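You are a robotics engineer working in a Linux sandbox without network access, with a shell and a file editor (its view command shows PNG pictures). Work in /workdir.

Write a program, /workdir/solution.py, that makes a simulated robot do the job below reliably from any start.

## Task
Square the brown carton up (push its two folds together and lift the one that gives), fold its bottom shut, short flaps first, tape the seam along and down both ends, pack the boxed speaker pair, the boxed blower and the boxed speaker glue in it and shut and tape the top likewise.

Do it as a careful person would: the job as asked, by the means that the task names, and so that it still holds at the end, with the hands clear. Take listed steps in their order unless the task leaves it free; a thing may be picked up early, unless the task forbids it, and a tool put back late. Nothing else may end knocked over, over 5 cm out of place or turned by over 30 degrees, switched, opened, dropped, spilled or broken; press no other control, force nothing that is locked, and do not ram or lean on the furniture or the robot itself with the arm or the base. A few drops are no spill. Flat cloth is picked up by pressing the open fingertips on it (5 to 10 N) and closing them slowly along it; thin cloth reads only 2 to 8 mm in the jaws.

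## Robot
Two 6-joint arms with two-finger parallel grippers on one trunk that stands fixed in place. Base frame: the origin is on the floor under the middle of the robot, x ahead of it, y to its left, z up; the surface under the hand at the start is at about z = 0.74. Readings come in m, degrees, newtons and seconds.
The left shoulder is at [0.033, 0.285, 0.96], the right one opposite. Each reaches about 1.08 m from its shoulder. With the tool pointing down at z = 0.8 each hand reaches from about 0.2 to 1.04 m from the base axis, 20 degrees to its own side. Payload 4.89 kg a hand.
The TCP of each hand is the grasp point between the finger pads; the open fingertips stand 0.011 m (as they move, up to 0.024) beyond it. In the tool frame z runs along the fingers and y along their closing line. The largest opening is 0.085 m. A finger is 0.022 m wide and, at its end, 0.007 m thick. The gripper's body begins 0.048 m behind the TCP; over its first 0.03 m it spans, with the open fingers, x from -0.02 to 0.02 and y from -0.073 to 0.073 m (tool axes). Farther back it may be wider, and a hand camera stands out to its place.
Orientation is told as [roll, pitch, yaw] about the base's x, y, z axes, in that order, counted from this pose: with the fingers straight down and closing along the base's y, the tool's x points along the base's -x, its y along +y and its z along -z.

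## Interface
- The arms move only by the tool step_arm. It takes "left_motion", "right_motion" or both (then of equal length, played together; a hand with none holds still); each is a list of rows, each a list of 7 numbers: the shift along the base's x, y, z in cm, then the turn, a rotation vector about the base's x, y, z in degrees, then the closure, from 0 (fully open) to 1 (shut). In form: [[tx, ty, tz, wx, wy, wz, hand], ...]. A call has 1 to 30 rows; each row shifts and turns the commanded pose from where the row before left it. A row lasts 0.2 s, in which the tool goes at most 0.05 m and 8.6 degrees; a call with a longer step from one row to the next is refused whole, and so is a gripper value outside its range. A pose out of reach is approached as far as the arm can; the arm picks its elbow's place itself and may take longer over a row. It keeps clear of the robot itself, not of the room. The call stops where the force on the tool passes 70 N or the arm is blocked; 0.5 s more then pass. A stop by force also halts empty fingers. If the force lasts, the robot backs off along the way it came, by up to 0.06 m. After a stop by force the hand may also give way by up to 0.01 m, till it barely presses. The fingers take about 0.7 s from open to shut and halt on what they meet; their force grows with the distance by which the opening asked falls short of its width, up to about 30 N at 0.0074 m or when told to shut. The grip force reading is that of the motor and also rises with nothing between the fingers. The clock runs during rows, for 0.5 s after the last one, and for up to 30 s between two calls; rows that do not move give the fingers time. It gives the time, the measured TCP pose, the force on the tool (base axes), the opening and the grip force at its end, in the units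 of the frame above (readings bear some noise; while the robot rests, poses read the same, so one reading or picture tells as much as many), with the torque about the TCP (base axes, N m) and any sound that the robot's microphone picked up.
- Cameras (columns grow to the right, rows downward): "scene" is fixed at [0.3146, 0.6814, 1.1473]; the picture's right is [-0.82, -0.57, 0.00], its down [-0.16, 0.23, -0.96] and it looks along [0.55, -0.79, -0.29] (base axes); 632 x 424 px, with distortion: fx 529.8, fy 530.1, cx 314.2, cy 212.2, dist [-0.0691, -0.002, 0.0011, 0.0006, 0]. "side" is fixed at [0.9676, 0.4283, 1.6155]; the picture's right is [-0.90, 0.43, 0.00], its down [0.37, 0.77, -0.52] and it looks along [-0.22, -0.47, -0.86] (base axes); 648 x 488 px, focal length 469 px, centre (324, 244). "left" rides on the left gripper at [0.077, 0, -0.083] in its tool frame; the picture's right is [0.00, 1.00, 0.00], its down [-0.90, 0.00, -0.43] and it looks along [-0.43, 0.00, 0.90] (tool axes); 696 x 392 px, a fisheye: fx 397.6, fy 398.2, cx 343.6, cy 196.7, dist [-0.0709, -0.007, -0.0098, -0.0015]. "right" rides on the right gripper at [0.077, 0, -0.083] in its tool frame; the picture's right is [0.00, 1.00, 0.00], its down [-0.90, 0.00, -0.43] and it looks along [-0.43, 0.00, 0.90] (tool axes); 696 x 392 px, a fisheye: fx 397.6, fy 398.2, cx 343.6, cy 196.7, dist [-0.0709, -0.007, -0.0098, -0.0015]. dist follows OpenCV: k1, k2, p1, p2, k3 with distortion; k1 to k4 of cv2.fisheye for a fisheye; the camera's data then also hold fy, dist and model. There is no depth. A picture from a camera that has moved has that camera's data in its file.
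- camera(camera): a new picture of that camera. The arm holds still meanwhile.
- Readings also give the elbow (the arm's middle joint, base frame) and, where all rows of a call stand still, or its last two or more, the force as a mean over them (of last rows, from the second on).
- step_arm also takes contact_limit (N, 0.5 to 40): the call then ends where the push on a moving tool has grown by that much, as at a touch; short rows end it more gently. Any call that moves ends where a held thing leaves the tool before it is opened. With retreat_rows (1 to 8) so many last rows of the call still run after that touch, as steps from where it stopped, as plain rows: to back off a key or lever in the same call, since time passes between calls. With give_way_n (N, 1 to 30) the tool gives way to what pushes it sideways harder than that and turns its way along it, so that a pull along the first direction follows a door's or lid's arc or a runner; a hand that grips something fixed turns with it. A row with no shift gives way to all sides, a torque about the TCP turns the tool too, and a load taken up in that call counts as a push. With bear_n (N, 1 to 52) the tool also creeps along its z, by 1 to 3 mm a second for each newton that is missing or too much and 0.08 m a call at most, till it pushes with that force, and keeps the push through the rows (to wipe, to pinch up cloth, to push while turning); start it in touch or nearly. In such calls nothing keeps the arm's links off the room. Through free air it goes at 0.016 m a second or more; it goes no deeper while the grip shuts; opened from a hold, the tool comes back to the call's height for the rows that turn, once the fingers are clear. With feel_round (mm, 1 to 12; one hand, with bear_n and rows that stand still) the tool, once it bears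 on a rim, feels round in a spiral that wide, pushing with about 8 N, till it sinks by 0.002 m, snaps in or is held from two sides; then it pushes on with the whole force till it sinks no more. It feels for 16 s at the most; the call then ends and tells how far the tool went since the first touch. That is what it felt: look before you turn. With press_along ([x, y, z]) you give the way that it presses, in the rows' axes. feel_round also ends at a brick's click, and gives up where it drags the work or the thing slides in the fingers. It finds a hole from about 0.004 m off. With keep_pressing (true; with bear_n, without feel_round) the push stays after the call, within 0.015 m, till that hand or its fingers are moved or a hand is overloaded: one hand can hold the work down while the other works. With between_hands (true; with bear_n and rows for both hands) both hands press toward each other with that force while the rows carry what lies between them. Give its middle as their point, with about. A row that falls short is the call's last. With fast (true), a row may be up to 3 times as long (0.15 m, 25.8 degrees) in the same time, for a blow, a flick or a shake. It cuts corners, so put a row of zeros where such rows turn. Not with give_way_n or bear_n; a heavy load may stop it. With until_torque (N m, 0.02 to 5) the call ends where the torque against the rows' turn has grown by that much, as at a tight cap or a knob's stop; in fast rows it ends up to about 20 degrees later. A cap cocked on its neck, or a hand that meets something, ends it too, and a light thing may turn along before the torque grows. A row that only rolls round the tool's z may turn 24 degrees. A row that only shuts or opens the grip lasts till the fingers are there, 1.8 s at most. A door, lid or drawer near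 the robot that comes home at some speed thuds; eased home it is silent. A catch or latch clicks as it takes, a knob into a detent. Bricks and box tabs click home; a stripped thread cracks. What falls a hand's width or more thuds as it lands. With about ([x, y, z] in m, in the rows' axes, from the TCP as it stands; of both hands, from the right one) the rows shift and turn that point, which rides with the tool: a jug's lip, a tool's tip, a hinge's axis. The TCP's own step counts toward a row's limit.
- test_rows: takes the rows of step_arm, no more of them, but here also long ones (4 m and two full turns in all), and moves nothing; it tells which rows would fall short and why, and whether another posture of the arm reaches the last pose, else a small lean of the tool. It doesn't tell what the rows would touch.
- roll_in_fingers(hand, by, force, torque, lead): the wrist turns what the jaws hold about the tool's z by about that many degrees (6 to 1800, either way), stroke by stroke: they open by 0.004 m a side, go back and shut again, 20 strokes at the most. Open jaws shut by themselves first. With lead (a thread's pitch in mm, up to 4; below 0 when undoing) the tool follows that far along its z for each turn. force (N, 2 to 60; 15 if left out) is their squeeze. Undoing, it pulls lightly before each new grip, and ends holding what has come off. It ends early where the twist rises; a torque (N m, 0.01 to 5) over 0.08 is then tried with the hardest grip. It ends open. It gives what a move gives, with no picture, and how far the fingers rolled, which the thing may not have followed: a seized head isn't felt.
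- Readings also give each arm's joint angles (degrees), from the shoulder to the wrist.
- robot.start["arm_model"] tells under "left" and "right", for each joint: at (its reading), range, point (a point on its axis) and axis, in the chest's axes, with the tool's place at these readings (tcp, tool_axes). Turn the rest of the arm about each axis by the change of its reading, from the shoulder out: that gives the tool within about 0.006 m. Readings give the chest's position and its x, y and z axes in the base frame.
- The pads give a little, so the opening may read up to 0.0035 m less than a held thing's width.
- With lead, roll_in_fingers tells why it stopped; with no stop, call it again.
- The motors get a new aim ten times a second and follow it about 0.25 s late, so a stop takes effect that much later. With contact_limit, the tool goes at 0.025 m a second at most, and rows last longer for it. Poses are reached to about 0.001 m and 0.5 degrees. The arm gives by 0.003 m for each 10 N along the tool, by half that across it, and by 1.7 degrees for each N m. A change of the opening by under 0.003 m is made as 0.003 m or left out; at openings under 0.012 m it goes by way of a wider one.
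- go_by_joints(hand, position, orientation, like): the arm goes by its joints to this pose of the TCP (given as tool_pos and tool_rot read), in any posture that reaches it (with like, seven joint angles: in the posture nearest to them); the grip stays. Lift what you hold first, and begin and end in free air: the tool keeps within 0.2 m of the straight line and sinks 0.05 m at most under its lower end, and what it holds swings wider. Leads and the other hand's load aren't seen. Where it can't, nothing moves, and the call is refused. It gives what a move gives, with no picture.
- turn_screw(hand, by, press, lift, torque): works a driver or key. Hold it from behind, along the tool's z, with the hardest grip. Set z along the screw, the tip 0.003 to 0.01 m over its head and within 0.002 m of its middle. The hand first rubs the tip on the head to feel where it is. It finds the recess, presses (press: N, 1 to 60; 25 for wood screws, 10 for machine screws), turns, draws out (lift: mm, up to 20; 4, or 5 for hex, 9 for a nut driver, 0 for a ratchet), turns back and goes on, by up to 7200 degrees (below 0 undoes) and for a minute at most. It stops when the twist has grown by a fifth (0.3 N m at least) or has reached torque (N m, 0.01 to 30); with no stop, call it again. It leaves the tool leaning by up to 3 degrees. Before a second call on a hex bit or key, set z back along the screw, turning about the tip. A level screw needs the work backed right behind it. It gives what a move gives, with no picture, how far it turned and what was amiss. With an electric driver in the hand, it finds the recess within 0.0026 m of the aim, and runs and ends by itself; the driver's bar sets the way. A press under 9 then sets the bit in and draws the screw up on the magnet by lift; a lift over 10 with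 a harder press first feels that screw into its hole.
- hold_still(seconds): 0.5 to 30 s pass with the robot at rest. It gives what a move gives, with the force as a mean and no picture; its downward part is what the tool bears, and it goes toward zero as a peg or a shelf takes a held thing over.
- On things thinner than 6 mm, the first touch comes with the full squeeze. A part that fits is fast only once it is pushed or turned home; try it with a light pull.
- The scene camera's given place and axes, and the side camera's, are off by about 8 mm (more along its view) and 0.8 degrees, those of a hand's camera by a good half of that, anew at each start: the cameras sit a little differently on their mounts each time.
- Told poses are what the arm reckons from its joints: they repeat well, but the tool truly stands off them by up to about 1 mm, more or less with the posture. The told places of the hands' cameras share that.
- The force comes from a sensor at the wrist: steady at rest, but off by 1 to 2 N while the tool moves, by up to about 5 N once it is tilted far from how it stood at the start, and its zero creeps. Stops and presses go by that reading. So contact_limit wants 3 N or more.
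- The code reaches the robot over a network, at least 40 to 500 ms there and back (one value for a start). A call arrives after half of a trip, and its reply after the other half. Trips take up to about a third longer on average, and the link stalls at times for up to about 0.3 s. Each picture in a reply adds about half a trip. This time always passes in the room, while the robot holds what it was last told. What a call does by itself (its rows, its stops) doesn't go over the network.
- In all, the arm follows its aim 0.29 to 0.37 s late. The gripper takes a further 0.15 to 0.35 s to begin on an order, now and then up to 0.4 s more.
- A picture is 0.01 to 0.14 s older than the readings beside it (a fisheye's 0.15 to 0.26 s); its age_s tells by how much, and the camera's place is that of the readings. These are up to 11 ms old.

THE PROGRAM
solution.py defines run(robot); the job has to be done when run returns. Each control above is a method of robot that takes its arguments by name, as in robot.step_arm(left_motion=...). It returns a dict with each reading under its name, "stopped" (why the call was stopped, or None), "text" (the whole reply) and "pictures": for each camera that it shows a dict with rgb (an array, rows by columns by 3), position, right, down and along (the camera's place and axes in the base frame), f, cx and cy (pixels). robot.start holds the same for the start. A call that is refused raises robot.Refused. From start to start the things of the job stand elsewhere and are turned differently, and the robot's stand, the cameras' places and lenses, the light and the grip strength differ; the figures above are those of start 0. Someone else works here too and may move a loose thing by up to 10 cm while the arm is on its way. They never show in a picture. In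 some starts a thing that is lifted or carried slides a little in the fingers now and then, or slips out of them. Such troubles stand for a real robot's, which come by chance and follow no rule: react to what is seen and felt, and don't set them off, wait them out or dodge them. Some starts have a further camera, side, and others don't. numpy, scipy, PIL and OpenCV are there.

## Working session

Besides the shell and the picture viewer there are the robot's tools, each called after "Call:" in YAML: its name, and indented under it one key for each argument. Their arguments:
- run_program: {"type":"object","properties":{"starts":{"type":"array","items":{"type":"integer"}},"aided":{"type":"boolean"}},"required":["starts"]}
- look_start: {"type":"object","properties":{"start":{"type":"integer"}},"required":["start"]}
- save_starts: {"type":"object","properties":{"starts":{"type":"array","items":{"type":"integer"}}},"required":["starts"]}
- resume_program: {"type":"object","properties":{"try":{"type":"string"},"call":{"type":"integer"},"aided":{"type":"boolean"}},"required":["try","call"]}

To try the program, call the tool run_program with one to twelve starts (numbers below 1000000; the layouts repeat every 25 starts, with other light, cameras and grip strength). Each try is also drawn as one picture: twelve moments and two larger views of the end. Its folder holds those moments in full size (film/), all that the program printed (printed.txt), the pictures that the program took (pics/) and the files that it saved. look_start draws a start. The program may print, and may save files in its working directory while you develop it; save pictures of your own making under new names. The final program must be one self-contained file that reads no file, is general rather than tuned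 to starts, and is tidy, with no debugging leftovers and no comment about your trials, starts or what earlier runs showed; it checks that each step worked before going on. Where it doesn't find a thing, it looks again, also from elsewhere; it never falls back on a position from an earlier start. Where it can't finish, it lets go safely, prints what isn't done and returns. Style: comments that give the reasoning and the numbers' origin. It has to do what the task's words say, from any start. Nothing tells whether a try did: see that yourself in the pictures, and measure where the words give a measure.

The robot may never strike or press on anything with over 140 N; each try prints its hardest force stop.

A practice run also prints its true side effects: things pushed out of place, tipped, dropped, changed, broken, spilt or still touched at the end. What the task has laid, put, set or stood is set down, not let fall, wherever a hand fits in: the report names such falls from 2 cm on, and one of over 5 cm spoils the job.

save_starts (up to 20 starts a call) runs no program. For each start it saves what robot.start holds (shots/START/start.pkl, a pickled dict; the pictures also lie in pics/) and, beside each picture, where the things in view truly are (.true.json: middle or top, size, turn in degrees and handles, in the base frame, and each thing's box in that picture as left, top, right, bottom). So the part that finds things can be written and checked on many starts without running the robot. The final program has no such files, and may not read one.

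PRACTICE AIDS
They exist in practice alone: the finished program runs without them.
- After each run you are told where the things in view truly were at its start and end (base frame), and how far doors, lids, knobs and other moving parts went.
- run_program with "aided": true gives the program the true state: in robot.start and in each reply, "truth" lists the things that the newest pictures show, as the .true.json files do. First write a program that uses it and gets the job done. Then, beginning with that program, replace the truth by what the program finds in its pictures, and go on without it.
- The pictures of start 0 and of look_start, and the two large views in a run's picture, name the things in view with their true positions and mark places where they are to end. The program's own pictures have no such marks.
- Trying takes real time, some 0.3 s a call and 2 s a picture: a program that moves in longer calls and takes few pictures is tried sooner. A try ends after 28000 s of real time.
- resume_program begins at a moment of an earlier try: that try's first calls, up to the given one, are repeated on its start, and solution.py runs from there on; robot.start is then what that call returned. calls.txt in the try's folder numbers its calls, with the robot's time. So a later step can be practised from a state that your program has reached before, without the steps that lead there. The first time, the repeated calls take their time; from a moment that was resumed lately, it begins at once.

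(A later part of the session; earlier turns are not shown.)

```bash
cd /workdir && wc -l src/*.py && cat src/a_base.py src/b_arms.py
```

```text
   71 src/a_base.py
  248 src/b_arms.py
   13 src/build.py
  205 src/c_things.py
  249 src/d_see.py
  171 src/e_eyes.py
  193 src/f_fold.py
  190 src/g_tools.py
   78 src/h_plan.py
  190 src/i_job.py
  110 src/z_dev.py
 1718 total
"""Squares up a flat carton, tapes its bottom, packs three boxes into it and tapes its top."""
import itertools
import math
import re
from collections import namedtuple

import cv2
import numpy as np
from scipy.spatial.transform import Rotation

# ---------------------------------------------------------------------------------------------
# Geometry. Lengths are in metres, angles in degrees, forces in newtons.
# ---------------------------------------------------------------------------------------------

X, Y, Z = np.eye(3)
TABLE = 0.74  # height of the table top, from the robot's description


class Trouble(Exception):
    """A step did not go as planned. Whoever catches it looks again before going on."""


class Lost(Exception):
    """The job cannot go on."""


def vec(*values):
    return np.array(values, float)


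def norm(v):
    return np.linalg.norm(v, axis=-1)


def unit(v):
    return v / norm(v)[..., None]


def sin(angle):
    return math.sin(math.radians(angle))


def cos(angle):
    return math.cos(math.radians(angle))


def bearing(v):
    return math.degrees(math.atan2(v[1], v[0]))


def nearest_angle(angle, like, period):
    """The one of angle + k * period that lies nearest to like."""
    return (angle - like + period / 2) % period - period / 2 + like


def rotation(rotation_vector):
    return Rotation.from_rotvec(rotation_vector, degrees=True).as_matrix()


def rot(axis, angle):
    return rotation(axis * angle)


def turn_between(R0, R1):
    return Rotation.from_matrix(R1 @ R0.T).as_rotvec(degrees=True)


def blend(a, b, share):
    return a + (b - a) * share


# ---------------------------------------------------------------------------------------------
# The arms
# ---------------------------------------------------------------------------------------------

HANDS = ('left', 'right')
SIDE = {'left': 1, 'right': -1}
DOWN = np.diag([-1.0, 1.0, -1.0])  # tool axes at roll = pitch = yaw = 0
MIRROR = np.diag([1.0, -1.0, 1.0])
WIDE = 0.085                       # the largest opening
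SHOULDER = vec(0.06, -0.42, 0.96)  # where the right arm's first two axes cross (arm_model)
STRETCH = 0.805                    # upper arm and forearm add up to 0.817; keep a little in hand

# A pose of a hand: TCP, tool axes, opening, and the least number of rows to get there.
# What is left as None stays as it was.
Pose = namedtuple('Pose', 'p R width rows', defaults=(None, None, None, 1))


def tips(point, R, width, edge=0.0):
    """The pose that has the fingertips at point; edge picks a spot along their 22 mm width.

    The tips stand 11 mm beyond the TCP when open and swing out to 24.5 mm as they shut.
    """
    length = 0.0245 - 0.0135 * (width / WIDE) ** 2.2
    return Pose(point - R @ vec(edge, 0, length), R, width)


def raised(pose, height):
    return pose._replace(p=pose.p + height * Z)


def posture(hand, pose):
    """The arm's heading and three wrist angles at a pose, and the span from shoulder to wrist.

    From arm_model: the wrist's centre lies 0.242 behind the TCP and 0.134 beside the plane of the
    arm, and the forearm ends 0.1 short of it. The left arm is the mirror image of the right.
    """
    p, R = (MIRROR @ pose.p, MIRROR @ pose.R @ MIRROR) if hand == 'left' else pose[:2]
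    wrist = p - 0.242 * R[:, 2] - SHOULDER
    heading = bearing(wrist) - math.degrees(math.asin(min(1, 0.134 / norm(wrist[:2]))))
    ahead, beside = rot(Z, heading)[:, :2].T
    link = unit(np.cross(R[:, 2], beside))
    pitch = bearing((link @ ahead, -link[2]))
    swing = math.degrees(math.acos(R[:, 2] @ beside))
    spin = bearing((-link @ R[:, 0], np.cross(R[:, 0], link) @ R[:, 2]))
    forearm = wrist - 0.1 * link
    return vec(heading, pitch, swing, spin), math.hypot(forearm @ ahead, forearm[2])


def axes_of(hand, angles):
    """The tool axes that belong to the angles of posture()."""
    R = rot(Z, angles[0]) @ rot(Y, angles[1]) @ rot(X, 90 - angles[2]) @ DOWN @ rot(Z, angles[3])
    return MIRROR @ R @ MIRROR if hand == 'left' else R


def span(hand, pose):
    return posture(hand, pose)[1]


def outward(hand, point):
    """The level direction from a hand's shoulder to a point."""
    shoulder = MIRROR @ SHOULDER if hand == 'left' else SHOULDER
    return unit((point - shoulder) * vec(1, 1, 0))


def within_reach(hand, pose):
    """The pose, drawn toward the shoulder as far as is needed to reach it."""
    for _ in range(3):
        excess = span(hand, pose) - STRETCH
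        if excess > 0:
            pose = pose._replace(p=pose.p - excess * outward(hand, pose.p))
    return pose


def between(hand, a, b, count):
    """count poses from just after a up to b. Wide turns follow the joints, to stay in their range."""
    shares = np.arange(1, count + 1) / count
    turn = turn_between(a.R, b.R)
    first, last = posture(hand, a)[0], posture(hand, b)[0]
    if norm(turn) > 40 or abs(last[3] - first[3]) > 180:
        axes = [axes_of(hand, blend(first, last, k)) for k in shares]
    else:
        axes = [rotation(turn * k) @ a.R for k in shares]
    return [Pose(blend(a.p, b.p, k), R, b.width) for k, R in zip(shares, axes)]


def rows_needed(hand, a, b, step, turn):
    axes = [a.R] + [pose.R for pose in between(hand, a, b, 10)]
    angle = 10.3 * max(norm(turn_between(u, v)) for u, v in zip(axes, axes[1:]))
    return max(b.rows, math.ceil(norm(b.p - a.p) / step - 1e-6), math.ceil(angle / turn - 1e-6))


class Arms:
    """Moves the hands through absolute poses and keeps what they feel and hear."""

    def __init__(self, robot):
        self.robot = robot
        self.reading = robot.start
        self.aim = {hand: self.measured(hand)._replace(width=WIDE) for hand in HANDS}
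        self.holding = set()  # the hands that carry something
        self.heard = ''

    def measured(self, hand):
        R = Rotation.from_euler('xyz', self.reading[hand + '_tool_rot'], degrees=True).as_matrix()
        return Pose(vec(*self.reading[hand + '_tool_pos']), R @ DOWN, self.opening(hand))

    def opening(self, hand):
        return self.reading[hand + '_width']

    def force(self, hand):
        return vec(*self.reading[hand + '_wrist_force'])

    def adopt(self, hand):
        """Take the measured pose as the aim, as the robot does after a stop."""
        self.aim[hand] = self.measured(hand)._replace(width=self.aim[hand].width)

    def rest(self):
        """Stand still for a moment, so that poses and forces read steady."""
        self.reading = self.robot.hold_still(seconds=0.5)

    def move(self, left=None, right=None, step=0.04, turn=8.0, exact=True, **options):
        """Move through poses, by at most step and turn a row. Tells whether a touch ended it.

        Paths of equal length are played in time with each other. Unless exact, it will do to get
        as far as the joints allow.
        """
        paths = {hand: [path] if isinstance(path, Pose) else path
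                 for hand, path in zip(HANDS, (left, right)) if path}
        rows = self.split(paths, step, turn)
        while rows[next(iter(rows))]:
            idle = {hand: [self.aim[hand]] for hand in HANDS if hand not in rows}
            stopped, done = self.play({hand: poses[:30] for hand, poses in rows.items()}, options), 30
            lost = re.search(r'row (\d+)(?: \((\w+) hand\))?: the held thing left', stopped or '')
            if lost and not self.holding & ({lost[2]} if lost[2] else set(rows)):
                # The robot takes a flap that springs off the fingers for a lost load. Go on, and
                # renew the other hand's push, which the stop has ended.
                if idle:
                    self.play(idle, {})
                rest = {hand: poses[min(int(lost[1]), len(poses)) - 1:] for hand, poses in rows.items()}
                rows, done = self.split(rest, step, turn), 0
            elif stopped and 'contact_limit' in options and 'changed by' in stopped:
                return True
            elif stopped and not exact and not self.reading['stopped']:
                return False
            elif stopped:
                raise Trouble(stopped)
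            rows = {hand: poses[done:] for hand, poses in rows.items()}
        return False

    def both(self, *pairs, **options):
        """Move both hands through pairs of poses, each given by hand."""
        return self.move(*([pair[hand] for pair in pairs] for hand in HANDS), **options)

    def one(self, hand, *poses, **options):
        return self.move(**{hand: list(poses)}, **options)

    def shift(self, hand, offset, **options):
        return self.one(hand, Pose(self.aim[hand].p + offset), **options)

    def set_opening(self, hand, width):
        self.one(hand, Pose(width=width, rows=5))

    def withdraw(self):
        """Let go of what is pinched but not carried, back out along the fingers and rise."""
        for hand in HANDS:
            self.adopt(hand)
        empty = [hand for hand in HANDS if hand not in self.holding]
        if empty:
            self.move(**{hand: Pose(width=min(WIDE, self.opening(hand) + 0.012), rows=5) for hand in empty})
        paths = {}
        for hand, (p, R, *_) in self.aim.items():
            out = p - (0.04 * R[:, 2] if hand in empty else 0)
            paths[hand] = [Pose(out), Pose(vec(*out[:2], max(out[2], TABLE + 0.3)))]
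        self.move(**paths, step=0.02, exact=False)

    def split(self, paths, step, turn):
        """One pose a row for each hand. A row out of reach would end the call, so none is."""
        legs = {}
        for hand, path in paths.items():
            stops = [self.aim[hand]]
            for pose in path:
                filled = [old if new is None else new for old, new in zip(stops[-1], pose)]
                stops.append(within_reach(hand, Pose(*filled)))
                # Quick moves go through free air and may be cut short; slow ones may not.
                if step < 0.015 and norm(stops[-1].p - filled[0]) > 0.004:
                    raise Trouble(f'{filled[0].round(2)} is too far for the {hand} hand')
            legs[hand] = list(zip(stops, stops[1:]))
        counts = {hand: [max(1, rows_needed(hand, a, b, step, turn)) for a, b in legs[hand]] for hand in legs}
        if len({len(c) for c in counts.values()}) == 1:
            counts = dict.fromkeys(legs, np.max(list(counts.values()), axis=0))
        rows = {hand: [within_reach(hand, pose) for (a, b), count in zip(legs[hand], counts[hand])
                       for pose in between(hand, a, b, count)] for hand in legs}
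        longest = max(map(len, rows.values()))
        return {hand: poses + poses[-1:] * (longest - len(poses)) for hand, poses in rows.items()}

    def play(self, rows, options):
        """One call of step_arm. Gives the reason why it stopped, if it did."""
        motions = {}
        for hand, poses in rows.items():
            motions[hand + '_motion'] = [
                [float(v) for v in (*100 * (b.p - a.p), *turn_between(a.R, b.R), 1 - b.width / WIDE)]
                for a, b in zip([self.aim[hand]] + poses, poses)]
        self.reading = self.robot.step_arm(**motions, **options)
        self.heard += ' '.join(re.findall(r'heard: .*', self.reading['text']))
        stopped = self.reading['stopped']
        self.aim.update({hand: poses[-1] for hand, poses in rows.items()})
        for hand in HANDS:
            aim, there = self.aim[hand], self.measured(hand)
            if self.reading['stopped'] or 'bear_n' in options and hand in rows:
                self.adopt(hand)
            elif norm(there.p - aim.p) > 0.02 or norm(turn_between(there.R, aim.R)) > 10:
                self.adopt(hand)
                stopped = f'the {hand} hand fell short of its aim'
        return stopped

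    def press(self, hand, way, force, zero, stiffness=3300, most=0.02):
        """Move a hand along way until it pushes with that force. zero: its reading in free air.

        The stiffness (N/m) is the arm's own unless what it pushes on gives more.
        """
        gone, before = 0.0, np.inf
        for _ in range(12):
            missing = force + (self.force(hand) - zero) @ way
            if abs(missing) < max(1.2, 0.15 * force):
                return gone
            # While the force hardly grows, something soft is giving way: take longer steps.
            eager = 2 if 0.8 * before < missing else 1
            step, before = np.clip(eager * missing / stiffness, -0.005, 0.005), abs(missing)
            gone += step
            if gone > most:
                break
            self.shift(hand, step * way, step=0.003)
        if missing > force / 2:
            raise Trouble(f'the {hand} hand found nothing to press on')
        return gone

    def squeeze(self, poses_at, gap, across, force, zero, least=-0.012):
        """Narrow poses_at(gap) until the hands press toward each other with force. Gives the gap."""
        while True:
            felt = (self.force('left') - self.force('right') - zero) @ across / 2
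            if felt > 0.85 * force:
                return gap
            # Each arm gives 0.15 mm a newton across the tool.
            gap -= np.clip((force - felt) * 0.00016, 0.0005, 0.004)
            if gap < least:
                raise Trouble('nothing lies between the hands')
            self.both(poses_at(gap), step=0.002)
```

```bash
cd /workdir && cat src/c_things.py
```

```text
# ---------------------------------------------------------------------------------------------
# The things of the job, by their catalogue measures. Each is a set of convex solids of known
# colours. unknowns() gives what a look may correct, and by about how much; variants() gives the
# states that lie too far apart for that.
# ---------------------------------------------------------------------------------------------

BOARD = 0.003                  # thickness of the card
LENGTH, WIDTH = 0.22, 0.15     # the carton's inside
HEIGHT = 0.102                 # from hinge to hinge of a long wall
FLAP = 0.076
TUCK = 0.004                   # the short flaps hinge this much lower, to lie under the long ones
END, FLANK = (LENGTH + BOARD) / 2, (WIDTH + BOARD) / 2  # from the middle to the flaps' hinges
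FLAT = 1.5                     # the angle between the walls of the flat carton
RIGHT, FAR, LEFT, NEAR = range(4)

# Boxes in the order of packing: length, width, height.
BOXES = {'speaker pair': vec(0.15, 0.052, 0.03),
         'blower': vec(0.078, 0.056, 0.03),
         'speaker glue': vec(0.05, 0.05, 0.036)}

# The tape gun lies on its side. In its frame x runs to the nose and z up from the table.
HANDLE, HANDLE_SIZE = vec(-0.087, -0.0175, 0.029), vec(0.128, 0.021, 0.03)
ROLL, ROLL_RADIUS, TAPE_WIDTH = vec(0.0365, 0.008, 0.029), 0.054, 0.048
ROLLER, ROLLER_RADIUS = vec(0.1415, -0.0505, 0.029), 0.012

CUBE = np.array(list(itertools.product((0, 1), repeat=3)), float)


def block(corner, *edges):
    """The vertices of the block that three edges span from a corner."""
    return corner + CUBE @ np.array(edges)


def upright_block(middle, size):
    return block(middle - size / 2, *np.diag(size))


def middle_of(thing):
    vertices = np.vstack(thing.solids())
    return (vertices.min(0) + vertices.max(0)) / 2


class Place(namedtuple('Place', 'x y heading')):
    """Where something stands on the table."""
    SPREADS = 0.02, 0.02, 12

    @property
    def Q(self):
        return rot(Z, self.heading)

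    def at(self, x, y, z):
        """A point given in the thing's own axes, with z counted from the table."""
        return vec(self.x, self.y, TABLE) + self.Q @ vec(x, y, z)

    def put(self, solids):
        origin, Q = self.at(0, 0, 0), self.Q
        return [origin + solid @ Q.T for solid in solids]

    def moved(self, offset):
        return Place(self.x + offset[0], self.y + offset[1], self.heading)

    def toward(self, other, share):
        return Place(*blend(vec(*self), vec(*other), share))


ORIGIN = Place(0, 0, 0)


class Carton(namedtuple('Carton', 'stance place corner flaps', defaults=((0,) * 4,))):
    """The carton as it is now.

    stance: 'lying' on a long wall, 'upended' on its open top flaps, 'tipped' onto its far end
            while it is turned over, or 'upright' on its bottom.
    place:  lying, the middle of its left fold, with x along the tube and away from the robot;
            else the middle of its walls, with x along the seam and away from the robot.
    corner: the angle between the walls, 90 when it is square.
    flaps:  how far those being worked on are folded in: right, far, left, near.
    """
    name, colours, period, least_match = 'carton', ('card', 'tape'), 180, 0.72

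    @property
    def Q(self):
        return self.place.Q

    @property
    def rim(self):
        """The height of the long flaps' hinges over the table, when it stands."""
        return HEIGHT + (FLAP - 0.001 if self.stance == 'upended' else BOARD / 2)

    @property
    def waist(self):
        """The height of its middle over the table, when it is square."""
        return {'lying': FLANK + BOARD / 2, 'tipped': END + BOARD / 2}.get(self.stance, self.rim - HEIGHT / 2)

    def at(self, x, y, z):
        """A point in the standing carton's axes, with z counted from its rim."""
        return self.place.at(x, y, self.rim + z)

    def solids(self):
        """Four walls and eight flaps. The walls hinge on their inner faces, the flaps at mid-thickness."""
        along, across = LENGTH / 2 * X, WIDTH / 2 * vec(cos(self.corner), sin(self.corner), 0)
        corners = [-along - across, along - across, along + across, across - along]
        below = 90 if self.stance == 'upright' else 0
        solids = []
        for k, (a, b) in enumerate(zip(corners, corners[1:] + corners[:1])):
            run = unit(b - a)
            out, half = vec(run[1], -run[0], 0), HEIGHT / 2 - (TUCK if k in (FAR, NEAR) else 0)
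            solids.append(block(a - half * Z, b - a, BOARD * out, 2 * half * Z))
            for up, angle in ((Z, self.flaps[k]), (-Z, below)):
                face = BOARD * (out * cos(angle) + up * sin(angle))
                hinge = a + 0.002 * run + BOARD / 2 * out + half * up
                solids.append(block(hinge - face / 2, b - a - 0.004 * run, face,
                                    FLAP * (up * cos(angle) - out * sin(angle))))
        if self.stance == 'lying':
            return self.place.put((solid - corners[0]) @ np.array([-Y, Z, -X]) + BOARD * Z for solid in solids)
        # Out of square, it tips a little further to rest on its end wall.
        tip = rot(Y, 90) @ rot(Z, 90 - self.corner) if self.stance == 'tipped' else np.eye(3)
        return self.place.put(solid @ tip.T + self.waist * Z for solid in solids)

    def unknowns(self):
        return (vec(*self.place, self.corner, *self.flaps),
                vec(*Place.SPREADS, 8 if self.corner > 5 else 0.3, *[0.3 if self.stance == 'lying' else 6] * 4))

    def adjusted(self, values):
        return Carton(self.stance, Place(*values[:3]), values[3], tuple(values[4:]))

    def variants(self):
        if self.stance == 'lying':
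            return [self._replace(corner=corner) for corner in (FLAT, *range(15, 120, 15))]
        return [self._replace(flaps=(*self.flaps[:k], angle, *self.flaps[k + 1:]))
                for k in range(4) for angle in (0, 50, 90)]


class Rigid:
    """A thing of which only the place is unknown."""

    def unknowns(self):
        return vec(*self.place), vec(*Place.SPREADS)

    def adjusted(self, values):
        return self._replace(place=Place(*values))

    def variants(self):
        return []


class Box(namedtuple('Box', 'name place floor', defaults=(0.0,)), Rigid):
    """floor: how high over the table it lies."""
    least_match = 0.55  # seen at a slant, its glossy sides mirror the table

    @property
    def size(self):
        return BOXES[self.name]

    @property
    def colours(self):
        return (self.name,)

    @property
    def period(self):
        return 90 if self.size[0] == self.size[1] else 180

    def solids(self):
        return self.place.put([upright_block((self.floor + self.size[2] / 2) * Z, self.size)])


class Gun(namedtuple('Gun', 'place'), Rigid):
    name, colours, period, least_match = 'tape gun', ('tape', 'handle'), 360, 0.6

    def solids(self):
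        roll = [ROLL + vec(ROLL_RADIUS * cos(a), ROLL_RADIUS * sin(a), z)
                for a in range(0, 360, 15) for z in (-TAPE_WIDTH / 2, TAPE_WIDTH / 2)]
        return self.place.put([upright_block(HANDLE, HANDLE_SIZE), np.array(roll)])


class Grip(namedtuple('Grip', 'x y z lean')):
    """Where a hand holds a thing, in the thing's frame, and how far it leans back from upright."""

    def on(self, place):
        return Pose(place.at(*self[:3]), place.Q @ rot(Y, -self.lean) @ DOWN)


class Held(namedtuple('Held', 'thing hand grip')):
    """A thing in a hand, given by its pose. Between the pads it can slide two ways and turn."""
    least_match = 0.5  # a finger hides part of it

    @property
    def colours(self):
        return self.thing.colours

    def solids(self):
        p, R = self.grip.on(self.thing.place)[:2]
        return [self.hand.p + (solid - p) @ R @ self.hand.R.T for solid in self.thing.solids()]

    def unknowns(self):
        return vec(*self.grip), vec(0.01, 0.0005, 0.01, 12)

    def adjusted(self, values):
        return self._replace(grip=Grip(*values))

    def variants(self):
        return [self._replace(grip=Grip(self.grip.x + slide, *self.grip[1:3], self.grip.lean + turn))
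                for slide in (-0.03, -0.015, 0, 0.015, 0.03) for turn in range(-45, 46, 15)]
```

```bash
cd /workdir && cat src/d_see.py
```

```text
# ---------------------------------------------------------------------------------------------
# Seeing. Things are told by colour and placed by fitting their outlines to the hands' pictures.
# ---------------------------------------------------------------------------------------------

# A hand camera's place in the tool frame, and its right, down and along axes there.
CAMERA_AT = vec(0.077, 0, -0.083)
CAMERA_AXES = Rotation.from_matrix(np.column_stack([Y, (-0.903, 0, -0.43), (-0.43, 0, 0.903)])).as_matrix()

# Colours are told by tint: log(red / blue) and log(red / green), less the table's. Shade and the
# camera's colour cast drop out of that. Tape has the card's hue, only stronger.
TINTS = {'card': vec(0.33, 0.15), 'tape': vec(0.8, 0.36), 'handle': vec(1.1, 1.1), 'floor': vec(-0.18, -0.06),
         'speaker pair': vec(-0.79, -0.34), 'blower': vec(1.0, 0.48), 'speaker glue': vec(-0.27, -0.52)}


class Camera:
    """What is learnt about a hand camera: the table's tint in it, and how it truly sits on its mount."""

    def __init__(self):
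        self.table_tint = np.zeros(2)
        self.fault = np.zeros(6)  # shift (m) and turn (degrees), in its own axes

    def learn_tint(self, pictures):
        """The table is the brighter half of what lies where the robot works."""
        points = grid(np.arange(0.68, 1, 0.005), np.arange(-0.6, 0.3, 0.005), TABLE)
        tints = np.vstack([p.sample(p.raw_tint, p.pixels(points)) for p in pictures])
        brightness = np.vstack([p.sample(p.brightness, p.pixels(points)) for p in pictures])
        shown = np.isfinite(tints[..., 0])
        self.table_tint = np.median(tints[shown & (brightness > np.median(brightness[shown]))], axis=0)


class Picture:
    def __init__(self, data, camera):
        self.camera = camera
        self.origin = vec(*data['position'])
        self.axes = Rotation.from_matrix(np.column_stack([data[k] for k in ('right', 'down', 'along')])).as_matrix()
        self.focal, self.centre, self.dist = vec(data['f'], data['fy']), vec(data['cx'], data['cy']), data['dist']
        light = np.log(cv2.GaussianBlur(data['rgb'].astype(np.float32), (0, 0), 0.8) + 4)
        self.brightness = light[..., 1]
        self.raw_tint = light[..., :1] - light[..., :0:-1]
        self.raw_tint[self.hidden()] = np.nan
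        self.likenesses = {}

    def hidden(self):
        """Where the hand's own open fingers are, and the lens's dark corners."""
        rows, columns = np.indices(self.brightness.shape)
        mask = (np.hypot(columns - self.centre[0], rows - self.centre[1]) > 0.94 * self.focal[0]).astype(np.uint8)
        for side in (1, -1):
            for corner, size in (((-0.013, 0.039, -0.04), (0.026, 0.024, 0.053)),
                                 ((-0.02, 0.025, -0.06), (0.04, 0.053, 0.04))):
                seen = (block(vec(*corner), *np.diag(size)) * vec(1, side, 1) - CAMERA_AT) @ CAMERA_AXES
                cv2.fillConvexPoly(mask, cv2.convexHull(self.project(seen).round().astype(np.int32)), 1)
        return mask > 0

    def hide(self, thing):
        """Leave out what a thing covers, so that its colours are not taken for another's."""
        self.raw_tint[cv2.dilate(self.outline(thing.solids())[0], np.ones((9, 9))) > 0] = np.nan
        self.likenesses = {}

    def project(self, seen):
        """Pixels of points given in the camera's axes, by OpenCV's fisheye model."""
        radius = np.hypot(seen[..., 0], seen[..., 1]) + 1e-12
        angle = np.arctan2(radius, seen[..., 2])
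        bent = angle * np.polyval([*self.dist[::-1], 1], np.minimum(angle ** 2, 1.6))
        return seen[..., :2] * (bent / radius)[..., None] * self.focal + self.centre

    def pixels(self, points, fault=None):
        fault = self.camera.fault if fault is None else fault
        return self.project(((points - self.origin) @ self.axes - fault[:3]) @ rotation(fault[3:]))

    def likeness(self, colours):
        """For each pixel, from -1 to 1, whether it has one of the colours; not a number if hidden."""
        if colours not in self.likenesses:
            tint, maps = self.raw_tint - self.camera.table_tint, []
            for colour in colours:
                pure = TINTS[colour] / (TINTS[colour] @ TINTS[colour])
                strength, off_hue = tint @ pure, np.abs(tint @ vec(-pure[1], pure[0]))
                maps.append(np.clip(np.minimum(4 * (strength - 0.55), 10 * (0.15 + 0.15 * strength - off_hue)), -1, 1))
            self.likenesses[colours] = np.max(maps, axis=0).astype(np.float32)
        return self.likenesses[colours]

    @staticmethod
    def sample(image, pixels):
        """An image's values at a table of pixels."""
        return cv2.remap(image, pixels.astype(np.float32), None, cv2.INTER_LINEAR, borderValue=(np.nan,) * 3)

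    def outline(self, solids):
        """The solids' contours: the mask that they cover, and points along them about 5 pixels apart.

        A point is given as two vertices and the share of the way between them.
        """
        vertices = np.vstack(solids)
        rays, pixels = vertices - self.origin, self.pixels(vertices)
        ahead = unit(rays.mean(0))
        right = unit(np.cross(self.axes[:, 1], ahead))
        flat = rays @ np.column_stack([right, np.cross(ahead, right)]) / np.maximum(rays @ ahead, 0.01)[:, None]
        cover, contours, first = np.zeros(self.brightness.shape, np.float32), [], 0
        for solid in solids:
            hull = first + cv2.convexHull(flat[first:first + len(solid)].astype(np.float32), returnPoints=False)[:, 0]
            following = np.roll(hull, -1)
            counts = 1 + (norm(pixels[following] - pixels[hull]) / 5).astype(int)
            shares = np.concatenate([np.arange(count) / count for count in counts])
            contours.append((hull.repeat(counts), following.repeat(counts), shares[:, None]))
            polygon = self.pixels(points_of(vertices, contours[-1]))
            cv2.fillPoly(cover, [(8 * polygon).round().astype(np.int32)], 1, shift=3)
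            first += len(solid)
        return cover, [np.concatenate(part) for part in zip(*contours)]

    def find_edges(self, solids, colours, reach):
        """Seek the edge of the colours up to reach pixels to either side of the solids' silhouette.

        Gives the silhouette's points that are in view, their outward normals, and how far out the
        edge lies from each (not a number where there is none).
        """
        vertices, (cover, (i, j, share)) = np.vstack(solids), self.outline(solids)
        pixels = self.pixels(points_of(vertices, (i, j, share)))
        normals = (self.pixels(points_of(vertices, (i, j, share + 0.01))) - pixels)[:, ::-1] * (1, -1)
        normals /= norm(normals)[:, None] + 1e-12

        def across(image, offsets):
            return self.sample(image, pixels[:, None] + normals[:, None] * np.reshape(offsets, (-1, 1)))

        offsets = np.arange(-reach, reach + 0.1, 0.5)
        likeness = self.likeness(colours)
        step = across(likeness, offsets - 2.5) - across(likeness, offsets + 2.5)
        sharpness = norm(across(self.raw_tint, offsets - 1) - across(self.raw_tint, offsets + 1))
        merit = np.nan_to_num((step > 1) * sharpness) * np.exp(-(offsets / reach) ** 2 / 2)
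        found = np.where(merit.max(1) > 0, offsets[merit.argmax(1)], np.nan)
        free = (across(cover, (-3, 2.5, 5)).round() == (1, 0, 0)).all(1) & np.isfinite(step[:, len(offsets) // 2])
        return (i[free], j[free], share[free]), normals[free], found[free]


def points_of(vertices, contour):
    i, j, share = contour
    return blend(vertices[i], vertices[j], share)


def overlap(pictures, thing):
    """How many more pixels of its colours than of others a thing covers."""
    solids = thing.solids()
    return sum(np.nansum(picture.outline(solids)[0] * picture.likeness(thing.colours)) for picture in pictures)


def fill(pictures, points, colours):
    """For each row of points, how well they fall on the colours in the pictures (at best 1)."""
    return np.mean([np.nan_to_num(picture.sample(picture.likeness(colours), picture.pixels(points))).mean(1)
                    for picture in pictures], axis=0)


def grid(xs, ys, z):
    return np.stack(np.meshgrid(xs, ys, [z], indexing='ij'), -1)[:, :, 0]


def inner_points(solids):
    """Points spread through solids, most of them just inside their edges."""
    points = np.vstack([blend((solid[:, None] + solid).reshape(-1, 3) / 2, solid.mean(0), 0.08)
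                        for solid in (s[::1 if len(s) == 8 else 5] for s in solids)])
    cell = np.ptp(points, axis=0).max() / 12
    return points[np.unique((points / cell).round(), axis=0, return_index=True)[1]]


def search(pictures, thing):
    """The thing at the four places on the table where it covers its colours best."""
    points = inner_points(thing._replace(place=ORIGIN).solids())
    spots = grid(np.arange(0.4, 1.35, 0.012), np.arange(-0.9, 0.7, 0.012), 0).reshape(-1, 3)
    entries = []
    for heading in thing.place.heading + np.arange(-thing.period / 2, thing.period / 2, 10):
        turned = points @ rot(Z, heading).T
        rough = fill(pictures, spots[:, None] + turned[::len(points) // 5], thing.colours)
        likely = spots[np.argsort(-rough)[:100]]
        entries += [(score, Place(*spot[:2], heading), spot + turned.mean(0))
                    for score, spot in zip(fill(pictures, likely[:, None] + turned, thing.colours), likely)]
    found = []
    for _, place, middle in sorted(entries, key=lambda entry: -entry[0]):
        if len(found) < 4 and all(norm(middle - other) > 0.04 for _, other in found):
            found.append((thing._replace(place=place), middle))
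    return [candidate for candidate, _ in found]


class Fit(namedtuple('Fit', 'thing match points')):
    """points: how many of the outline's lie on an edge; match: their share of those in view."""

    @property
    def sound(self):
        return self.match >= self.thing.least_match and self.points >= 25


def fit(pictures, thing, cameras=()):
    """Adjust a thing until its silhouette lies on the edges in the pictures.

    The faults of the given cameras are adjusted along with it. So is one common swell of the
    outline, as blur moves an edge about half a pixel toward its darker side.
    """
    values, spreads = thing.unknowns()
    count = len(values)
    expected = np.concatenate([values, np.zeros(6 * len(cameras)), [-0.5]])
    spreads = np.concatenate([spreads, ([0.004] * 3 + [0.45] * 3) * len(cameras), [0.4]])
    guess = np.concatenate([values, *[camera.fault for camera in cameras], expected[-1:]])
    for reach in (16, 12, 8, 6, 4, 3, 3):
        solids = thing.adjusted(guess[:count]).solids()
        vertices = np.vstack(solids)
        nudged = [np.vstack(thing.adjusted(guess[:count] + nudge).solids())
                  for nudge in 0.01 * np.diag(spreads[:count])]
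        slopes, misses = [], []
        for picture in pictures:
            contour, normals, found = picture.find_edges(solids, thing.colours, reach)
            points = points_of(vertices, contour)
            pixels = picture.pixels(points)
            moved = [picture.pixels(points_of(other, contour)) for other in nudged]
            for camera in cameras:
                moved += [picture.pixels(points, camera.fault + nudge) if camera is picture.camera else pixels
                          for nudge in 0.01 * np.diag(spreads[count:count + 6])]
            moved.append(pixels + 0.01 * spreads[-1] * normals)
            slopes.append(100 * ((np.array(moved) - pixels) * normals).sum(-1).T)
            misses.append(found - guess[-1])
        slopes, misses = np.vstack(slopes), np.nan_to_num(np.concatenate(misses), nan=99)
        change = np.zeros(len(guess))
        for _ in range(4):
            # Tukey's weights. Neighbouring points err alike, so each counts for a quarter.
            weights = np.maximum(0, 1 - ((misses - slopes @ change) / reach) ** 2) ** 2 / 4
            change = np.linalg.solve(slopes.T * weights @ slopes + np.eye(len(guess)),
                                     slopes.T @ (weights * misses) + (expected - guess) / spreads)
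        guess = guess + change * spreads
        for camera, fault in zip(cameras, guess[count:-1].reshape(-1, 6)):
            camera.fault = fault
    on_edge = np.abs(misses - slopes @ change) < 2
    return Fit(thing.adjusted(guess[:count]), on_edge.sum() / max(1, len(on_edge)), on_edge.sum())


def settle(pictures, thing):
    """Fit a thing, and go on to a variant of it for as long as one covers its colours clearly better."""
    best = fit(pictures, thing)
    for _ in range(4):
        variant = max(best.thing.variants(), key=lambda other: overlap(pictures, other), default=None)
        if not variant or overlap(pictures, variant) < overlap(pictures, best.thing) + 200:
            break
        best = fit(pictures, variant)
    return best


def recognise(pictures, guesses):
    """What fits best of the guesses, or else of their like anywhere on the table. None if nothing does."""
    fits = [settle(pictures, guess) for guess in guesses]
    if not any(f.sound for f in fits):
        fits = [settle(pictures, candidate) for guess in guesses for candidate in search(pictures, guess)]
    # Of two that fit alike, the earlier is the likelier.
    ranked = [(f.match - 0.02 * rank, f.thing) for rank, f in enumerate(fits) if f.sound]
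    return max(ranked, key=lambda entry: entry[0])[1] if ranked else None
```

```bash
cd /workdir && cat src/e_eyes.py
```

```text
class Table(namedtuple('Table', 'angle near left')):
    """The table's near and left edges, in axes turned by angle."""

    def margin(self, points):
        """How far points lie inside both edges."""
        along, across = np.moveaxis(points @ rot(Z, self.angle)[:2, :2], -1, 0)
        return np.minimum(along - self.near, self.left - across)


def find_table(pictures):
    """The corner of the plan view that takes in the most table and the least floor."""
    steps, floor = np.arange(-1.3, 1.3, 0.01), TINTS['floor']
    best = (-np.inf, None)
    for angle in range(-60, 61, 2):
        points = grid(steps[110:], steps, TABLE) @ rot(Z, angle).T
        tints = np.array([p.sample(p.raw_tint, p.pixels(points)) - p.camera.table_tint for p in pictures])
        # What has a strong colour may lie on the table or beyond it, and counts for neither.
        votes = np.where(norm(tints) < 0.3, np.clip(2 - 4 * tints @ floor / (floor @ floor), -1, 1), 0)
        worked_on = (np.abs(points[..., :2] - (0.7, 0.05)) < (0.35, 0.65)).all(-1)
        sums = (np.sign(votes.sum(0)) * worked_on)[::-1].cumsum(0)[::-1].cumsum(1)
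        i, j = np.unravel_index(sums.argmax(), sums.shape)
        best = max(best, (sums[i, j], Table(angle, steps[110 + i], steps[j])))
    return best[1]


def view(eye, target, spin=0):
    """The open hand's pose that has its camera at eye and looking at target, the fingers beyond it."""
    along = unit(target - eye)
    right = unit(np.cross(Z, along))
    R = np.column_stack([right, np.cross(along, right), along]) @ rot(Z, spin) @ CAMERA_AXES.T
    return Pose(eye - R @ CAMERA_AT, R, WIDE)


def aloft(x, y, z, heading=0, lean=0):
    return Pose(vec(x, y, z), rot(Z, heading) @ rot(Y, -lean) @ DOWN, WIDE)


class Eyes:
    """Looks with the cameras of the hands, which can be brought close and calibrated."""

    def __init__(self, arms):
        self.arms = arms
        self.cameras = {hand: Camera() for hand in HANDS}
        self.scenery = {}  # the carton and the gun as last seen

    def shoot(self, **poses):
        """Bring the hands to poses and take a picture with each that is empty."""
        self.arms.move(exact=False, **poses)
        self.arms.rest()
        return [Picture(self.arms.robot.camera(camera=hand)['pictures'][hand], self.cameras[hand])
                for hand in poses if hand not in self.arms.holding]

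    def free(self, **poses):
        return {hand: pose for hand, pose in poses.items() if hand not in self.arms.holding}

    def overview(self, lean=0):
        """Pictures of the whole table. The second pair shows what the fingers hide in the first."""
        return (self.shoot(**self.free(left=aloft(0.6, 0.22, 1.1, 0, lean), right=aloft(0.6, -0.42, 1.1, 0, lean)))
                + self.shoot(**self.free(left=aloft(0.76, 0.2, 1.08, -50, lean),
                                         right=aloft(0.74, -0.52, 1.08, 60, lean))))

    def close_up(self, thing):
        """Pictures from about 0.4 m: of the carton with both hands, of the rest with the hand that takes it."""
        target = middle_of(thing)
        if isinstance(thing, Carton):
            Q = rot(Z, 0 if thing.stance == 'lying' else -22)
            return self.shoot(**self.free(left=view(target + Q @ vec(-0.2, 0.25, 0.35), target),
                                          right=view(target + Q @ vec(-0.15, -0.26, 0.35), target)))
        hand = 'right' if isinstance(thing, Gun) else 'left'
        return self.shoot(**{hand: view(target - 0.15 * outward(hand, target) + 0.33 * Z, target)})

    def pick_out(self, pictures, guesses):
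        if isinstance(guesses[0], Box):
            for picture, other in itertools.product(pictures, self.scenery.values()):
                picture.hide(other)
        found = recognise(pictures, guesses)
        if isinstance(found, (Carton, Gun)):
            self.scenery[found.name] = found
        return found

    def find(self, *guesses):
        """A thing as seen from close by. If it is not as guessed, the whole table is searched."""
        aim, leans = guesses[0].place != ORIGIN and guesses[0], itertools.cycle((20, 0))
        for _ in range(7):
            found = self.pick_out(self.close_up(aim) if aim else self.overview(next(leans)), guesses)
            if found and aim and norm(middle_of(found) - middle_of(aim)) < 0.04:
                return found
            aim, guesses = found, (found, *guesses) if found else guesses
        raise Lost(f'the {guesses[0].name} is not to be seen')

    def survey(self):
        """The table, the flat carton, the gun and the boxes."""
        for lean in (0, 20, 0):
            pictures = self.overview(lean)
            for camera in self.cameras.values():
                camera.learn_tint([picture for picture in pictures if picture.camera is camera])
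            carton = fit(pictures, search(pictures, Carton('lying', ORIGIN, FLAT))[0]).thing
            pictures += self.circle(carton)
            carton, match, _ = fit(pictures, carton, self.cameras.values())
            if match > 0.85:
                break
        else:
            raise Lost('the flat carton is not to be seen')
        table, self.scenery[carton.name] = find_table(pictures), carton
        gun, *boxes = [self.pick_out(pictures, [thing]) or self.find(thing)
                       for thing in (Gun(ORIGIN), *(Box(name, ORIGIN) for name in BOXES))]
        return table, carton, gun, boxes

    def circle(self, carton):
        """The flat carton from several sides and at several spins, which shows how the cameras sit."""
        target = middle_of(carton)

        def of(offset, spin=0):
            return view(target + offset, target, spin)

        return (self.shoot(left=of(vec(-0.1, 0.12, 0.38)), right=aloft(0.6, -0.62, 1.08))
                + self.shoot(left=of(vec(-0.2, 0.05, 0.33), 60))
                + self.shoot(left=aloft(0.62, 0.25, 1.08), right=of(vec(-0.12, -0.05, 0.38)))
                + self.shoot(right=of(vec(-0.05, -0.2, 0.33), 70)))

    def grip(self, hand, thing, grip, pictures):
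        """How a hand truly holds a thing, by the other hand's pictures. None if it is not there."""
        held = settle(pictures, Held(thing, self.arms.measured(hand), grip))
        return held.thing.grip if held.sound else None

    def gun_grip(self, gun, grip):
        """Show the gun to the left hand, from the side on which its slipping is plainest."""
        shown = Pose(vec(0.66, -0.4, 1.02), rot(Y, -30) @ DOWN)
        target = shown.p + 0.08 * X
        for offset in (vec(-0.04, 0.36, 0.12), vec(0.02, 0.34, 0.2)):
            seen = self.grip('right', gun, grip, self.shoot(left=view(target + offset, target), right=shown))
            if seen:
                break
        self.arms.move(left=aloft(0.66, 0.15, 1.15, -60))
        return seen

    def box_grip(self, box, grip):
        """Look from the right at the box that the left hand holds over the carton."""
        target = self.arms.aim['left'].p
        for offset in (vec(-0.17, -0.27, 0.17), vec(-0.08, -0.3, 0.22)):
            seen = self.grip('left', box, grip, self.shoot(right=view(target + offset, target)))
            if seen:
                return seen
        return None

    def is_inside(self, carton, box):
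        """Whether half of the box's smallest face shows its colour inside the open carton."""
        picture, = self.shoot(left=view(carton.at(-0.05, 0, 0.24), carton.at(0.02, 0, -0.07)))
        cells = carton.place.put([grid(np.arange(-0.11, 0.11, 0.004), np.arange(-0.075, 0.075, 0.004), 0.04)])[0]
        area = 0.004 ** 2 * (picture.sample(picture.likeness(box.colours), picture.pixels(cells)) > 0).sum()
        return area > box.size[1] * box.size[2] / 2

    def bare_parts(self, carton):
        """Where the seam or an end of the shut carton shows no tape."""
        pictures = self.shoot(left=view(carton.at(-0.27, 0.1, 0.24), carton.at(-0.02, 0, 0)),
                              right=view(carton.at(0.25, -0.22, 0.12), carton.at(END, 0, -0.02)))
        self.arms.move(right=aloft(*carton.at(0, -0.28, 0.2)))

        def taped(picture, xs, zs):
            """Shade strengthens the card's tint too, so the middle is compared with the card beside it."""
            spots = np.array([[carton.at(x, y, z) for x in xs for z in zs] for y in (-0.008, 0.008, -0.05, 0.05)])
            tint = picture.sample(picture.raw_tint, picture.pixels(spots)).sum(-1)
            return np.mean(tint[:2] > np.nanmedian(tint[2:]) + 0.15) > 0.85

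        down = np.linspace(-0.01, -0.036, 14)
        parts = {'the seam': taped(pictures[0], np.linspace(-0.1, 0.1, 41), [0.002]),
                 'the near end': taped(pictures[0], [-END - 0.002], down),
                 'the far end': taped(pictures[1], [END + 0.002], down)}
        return [name for name in parts if not parts[name]]
```

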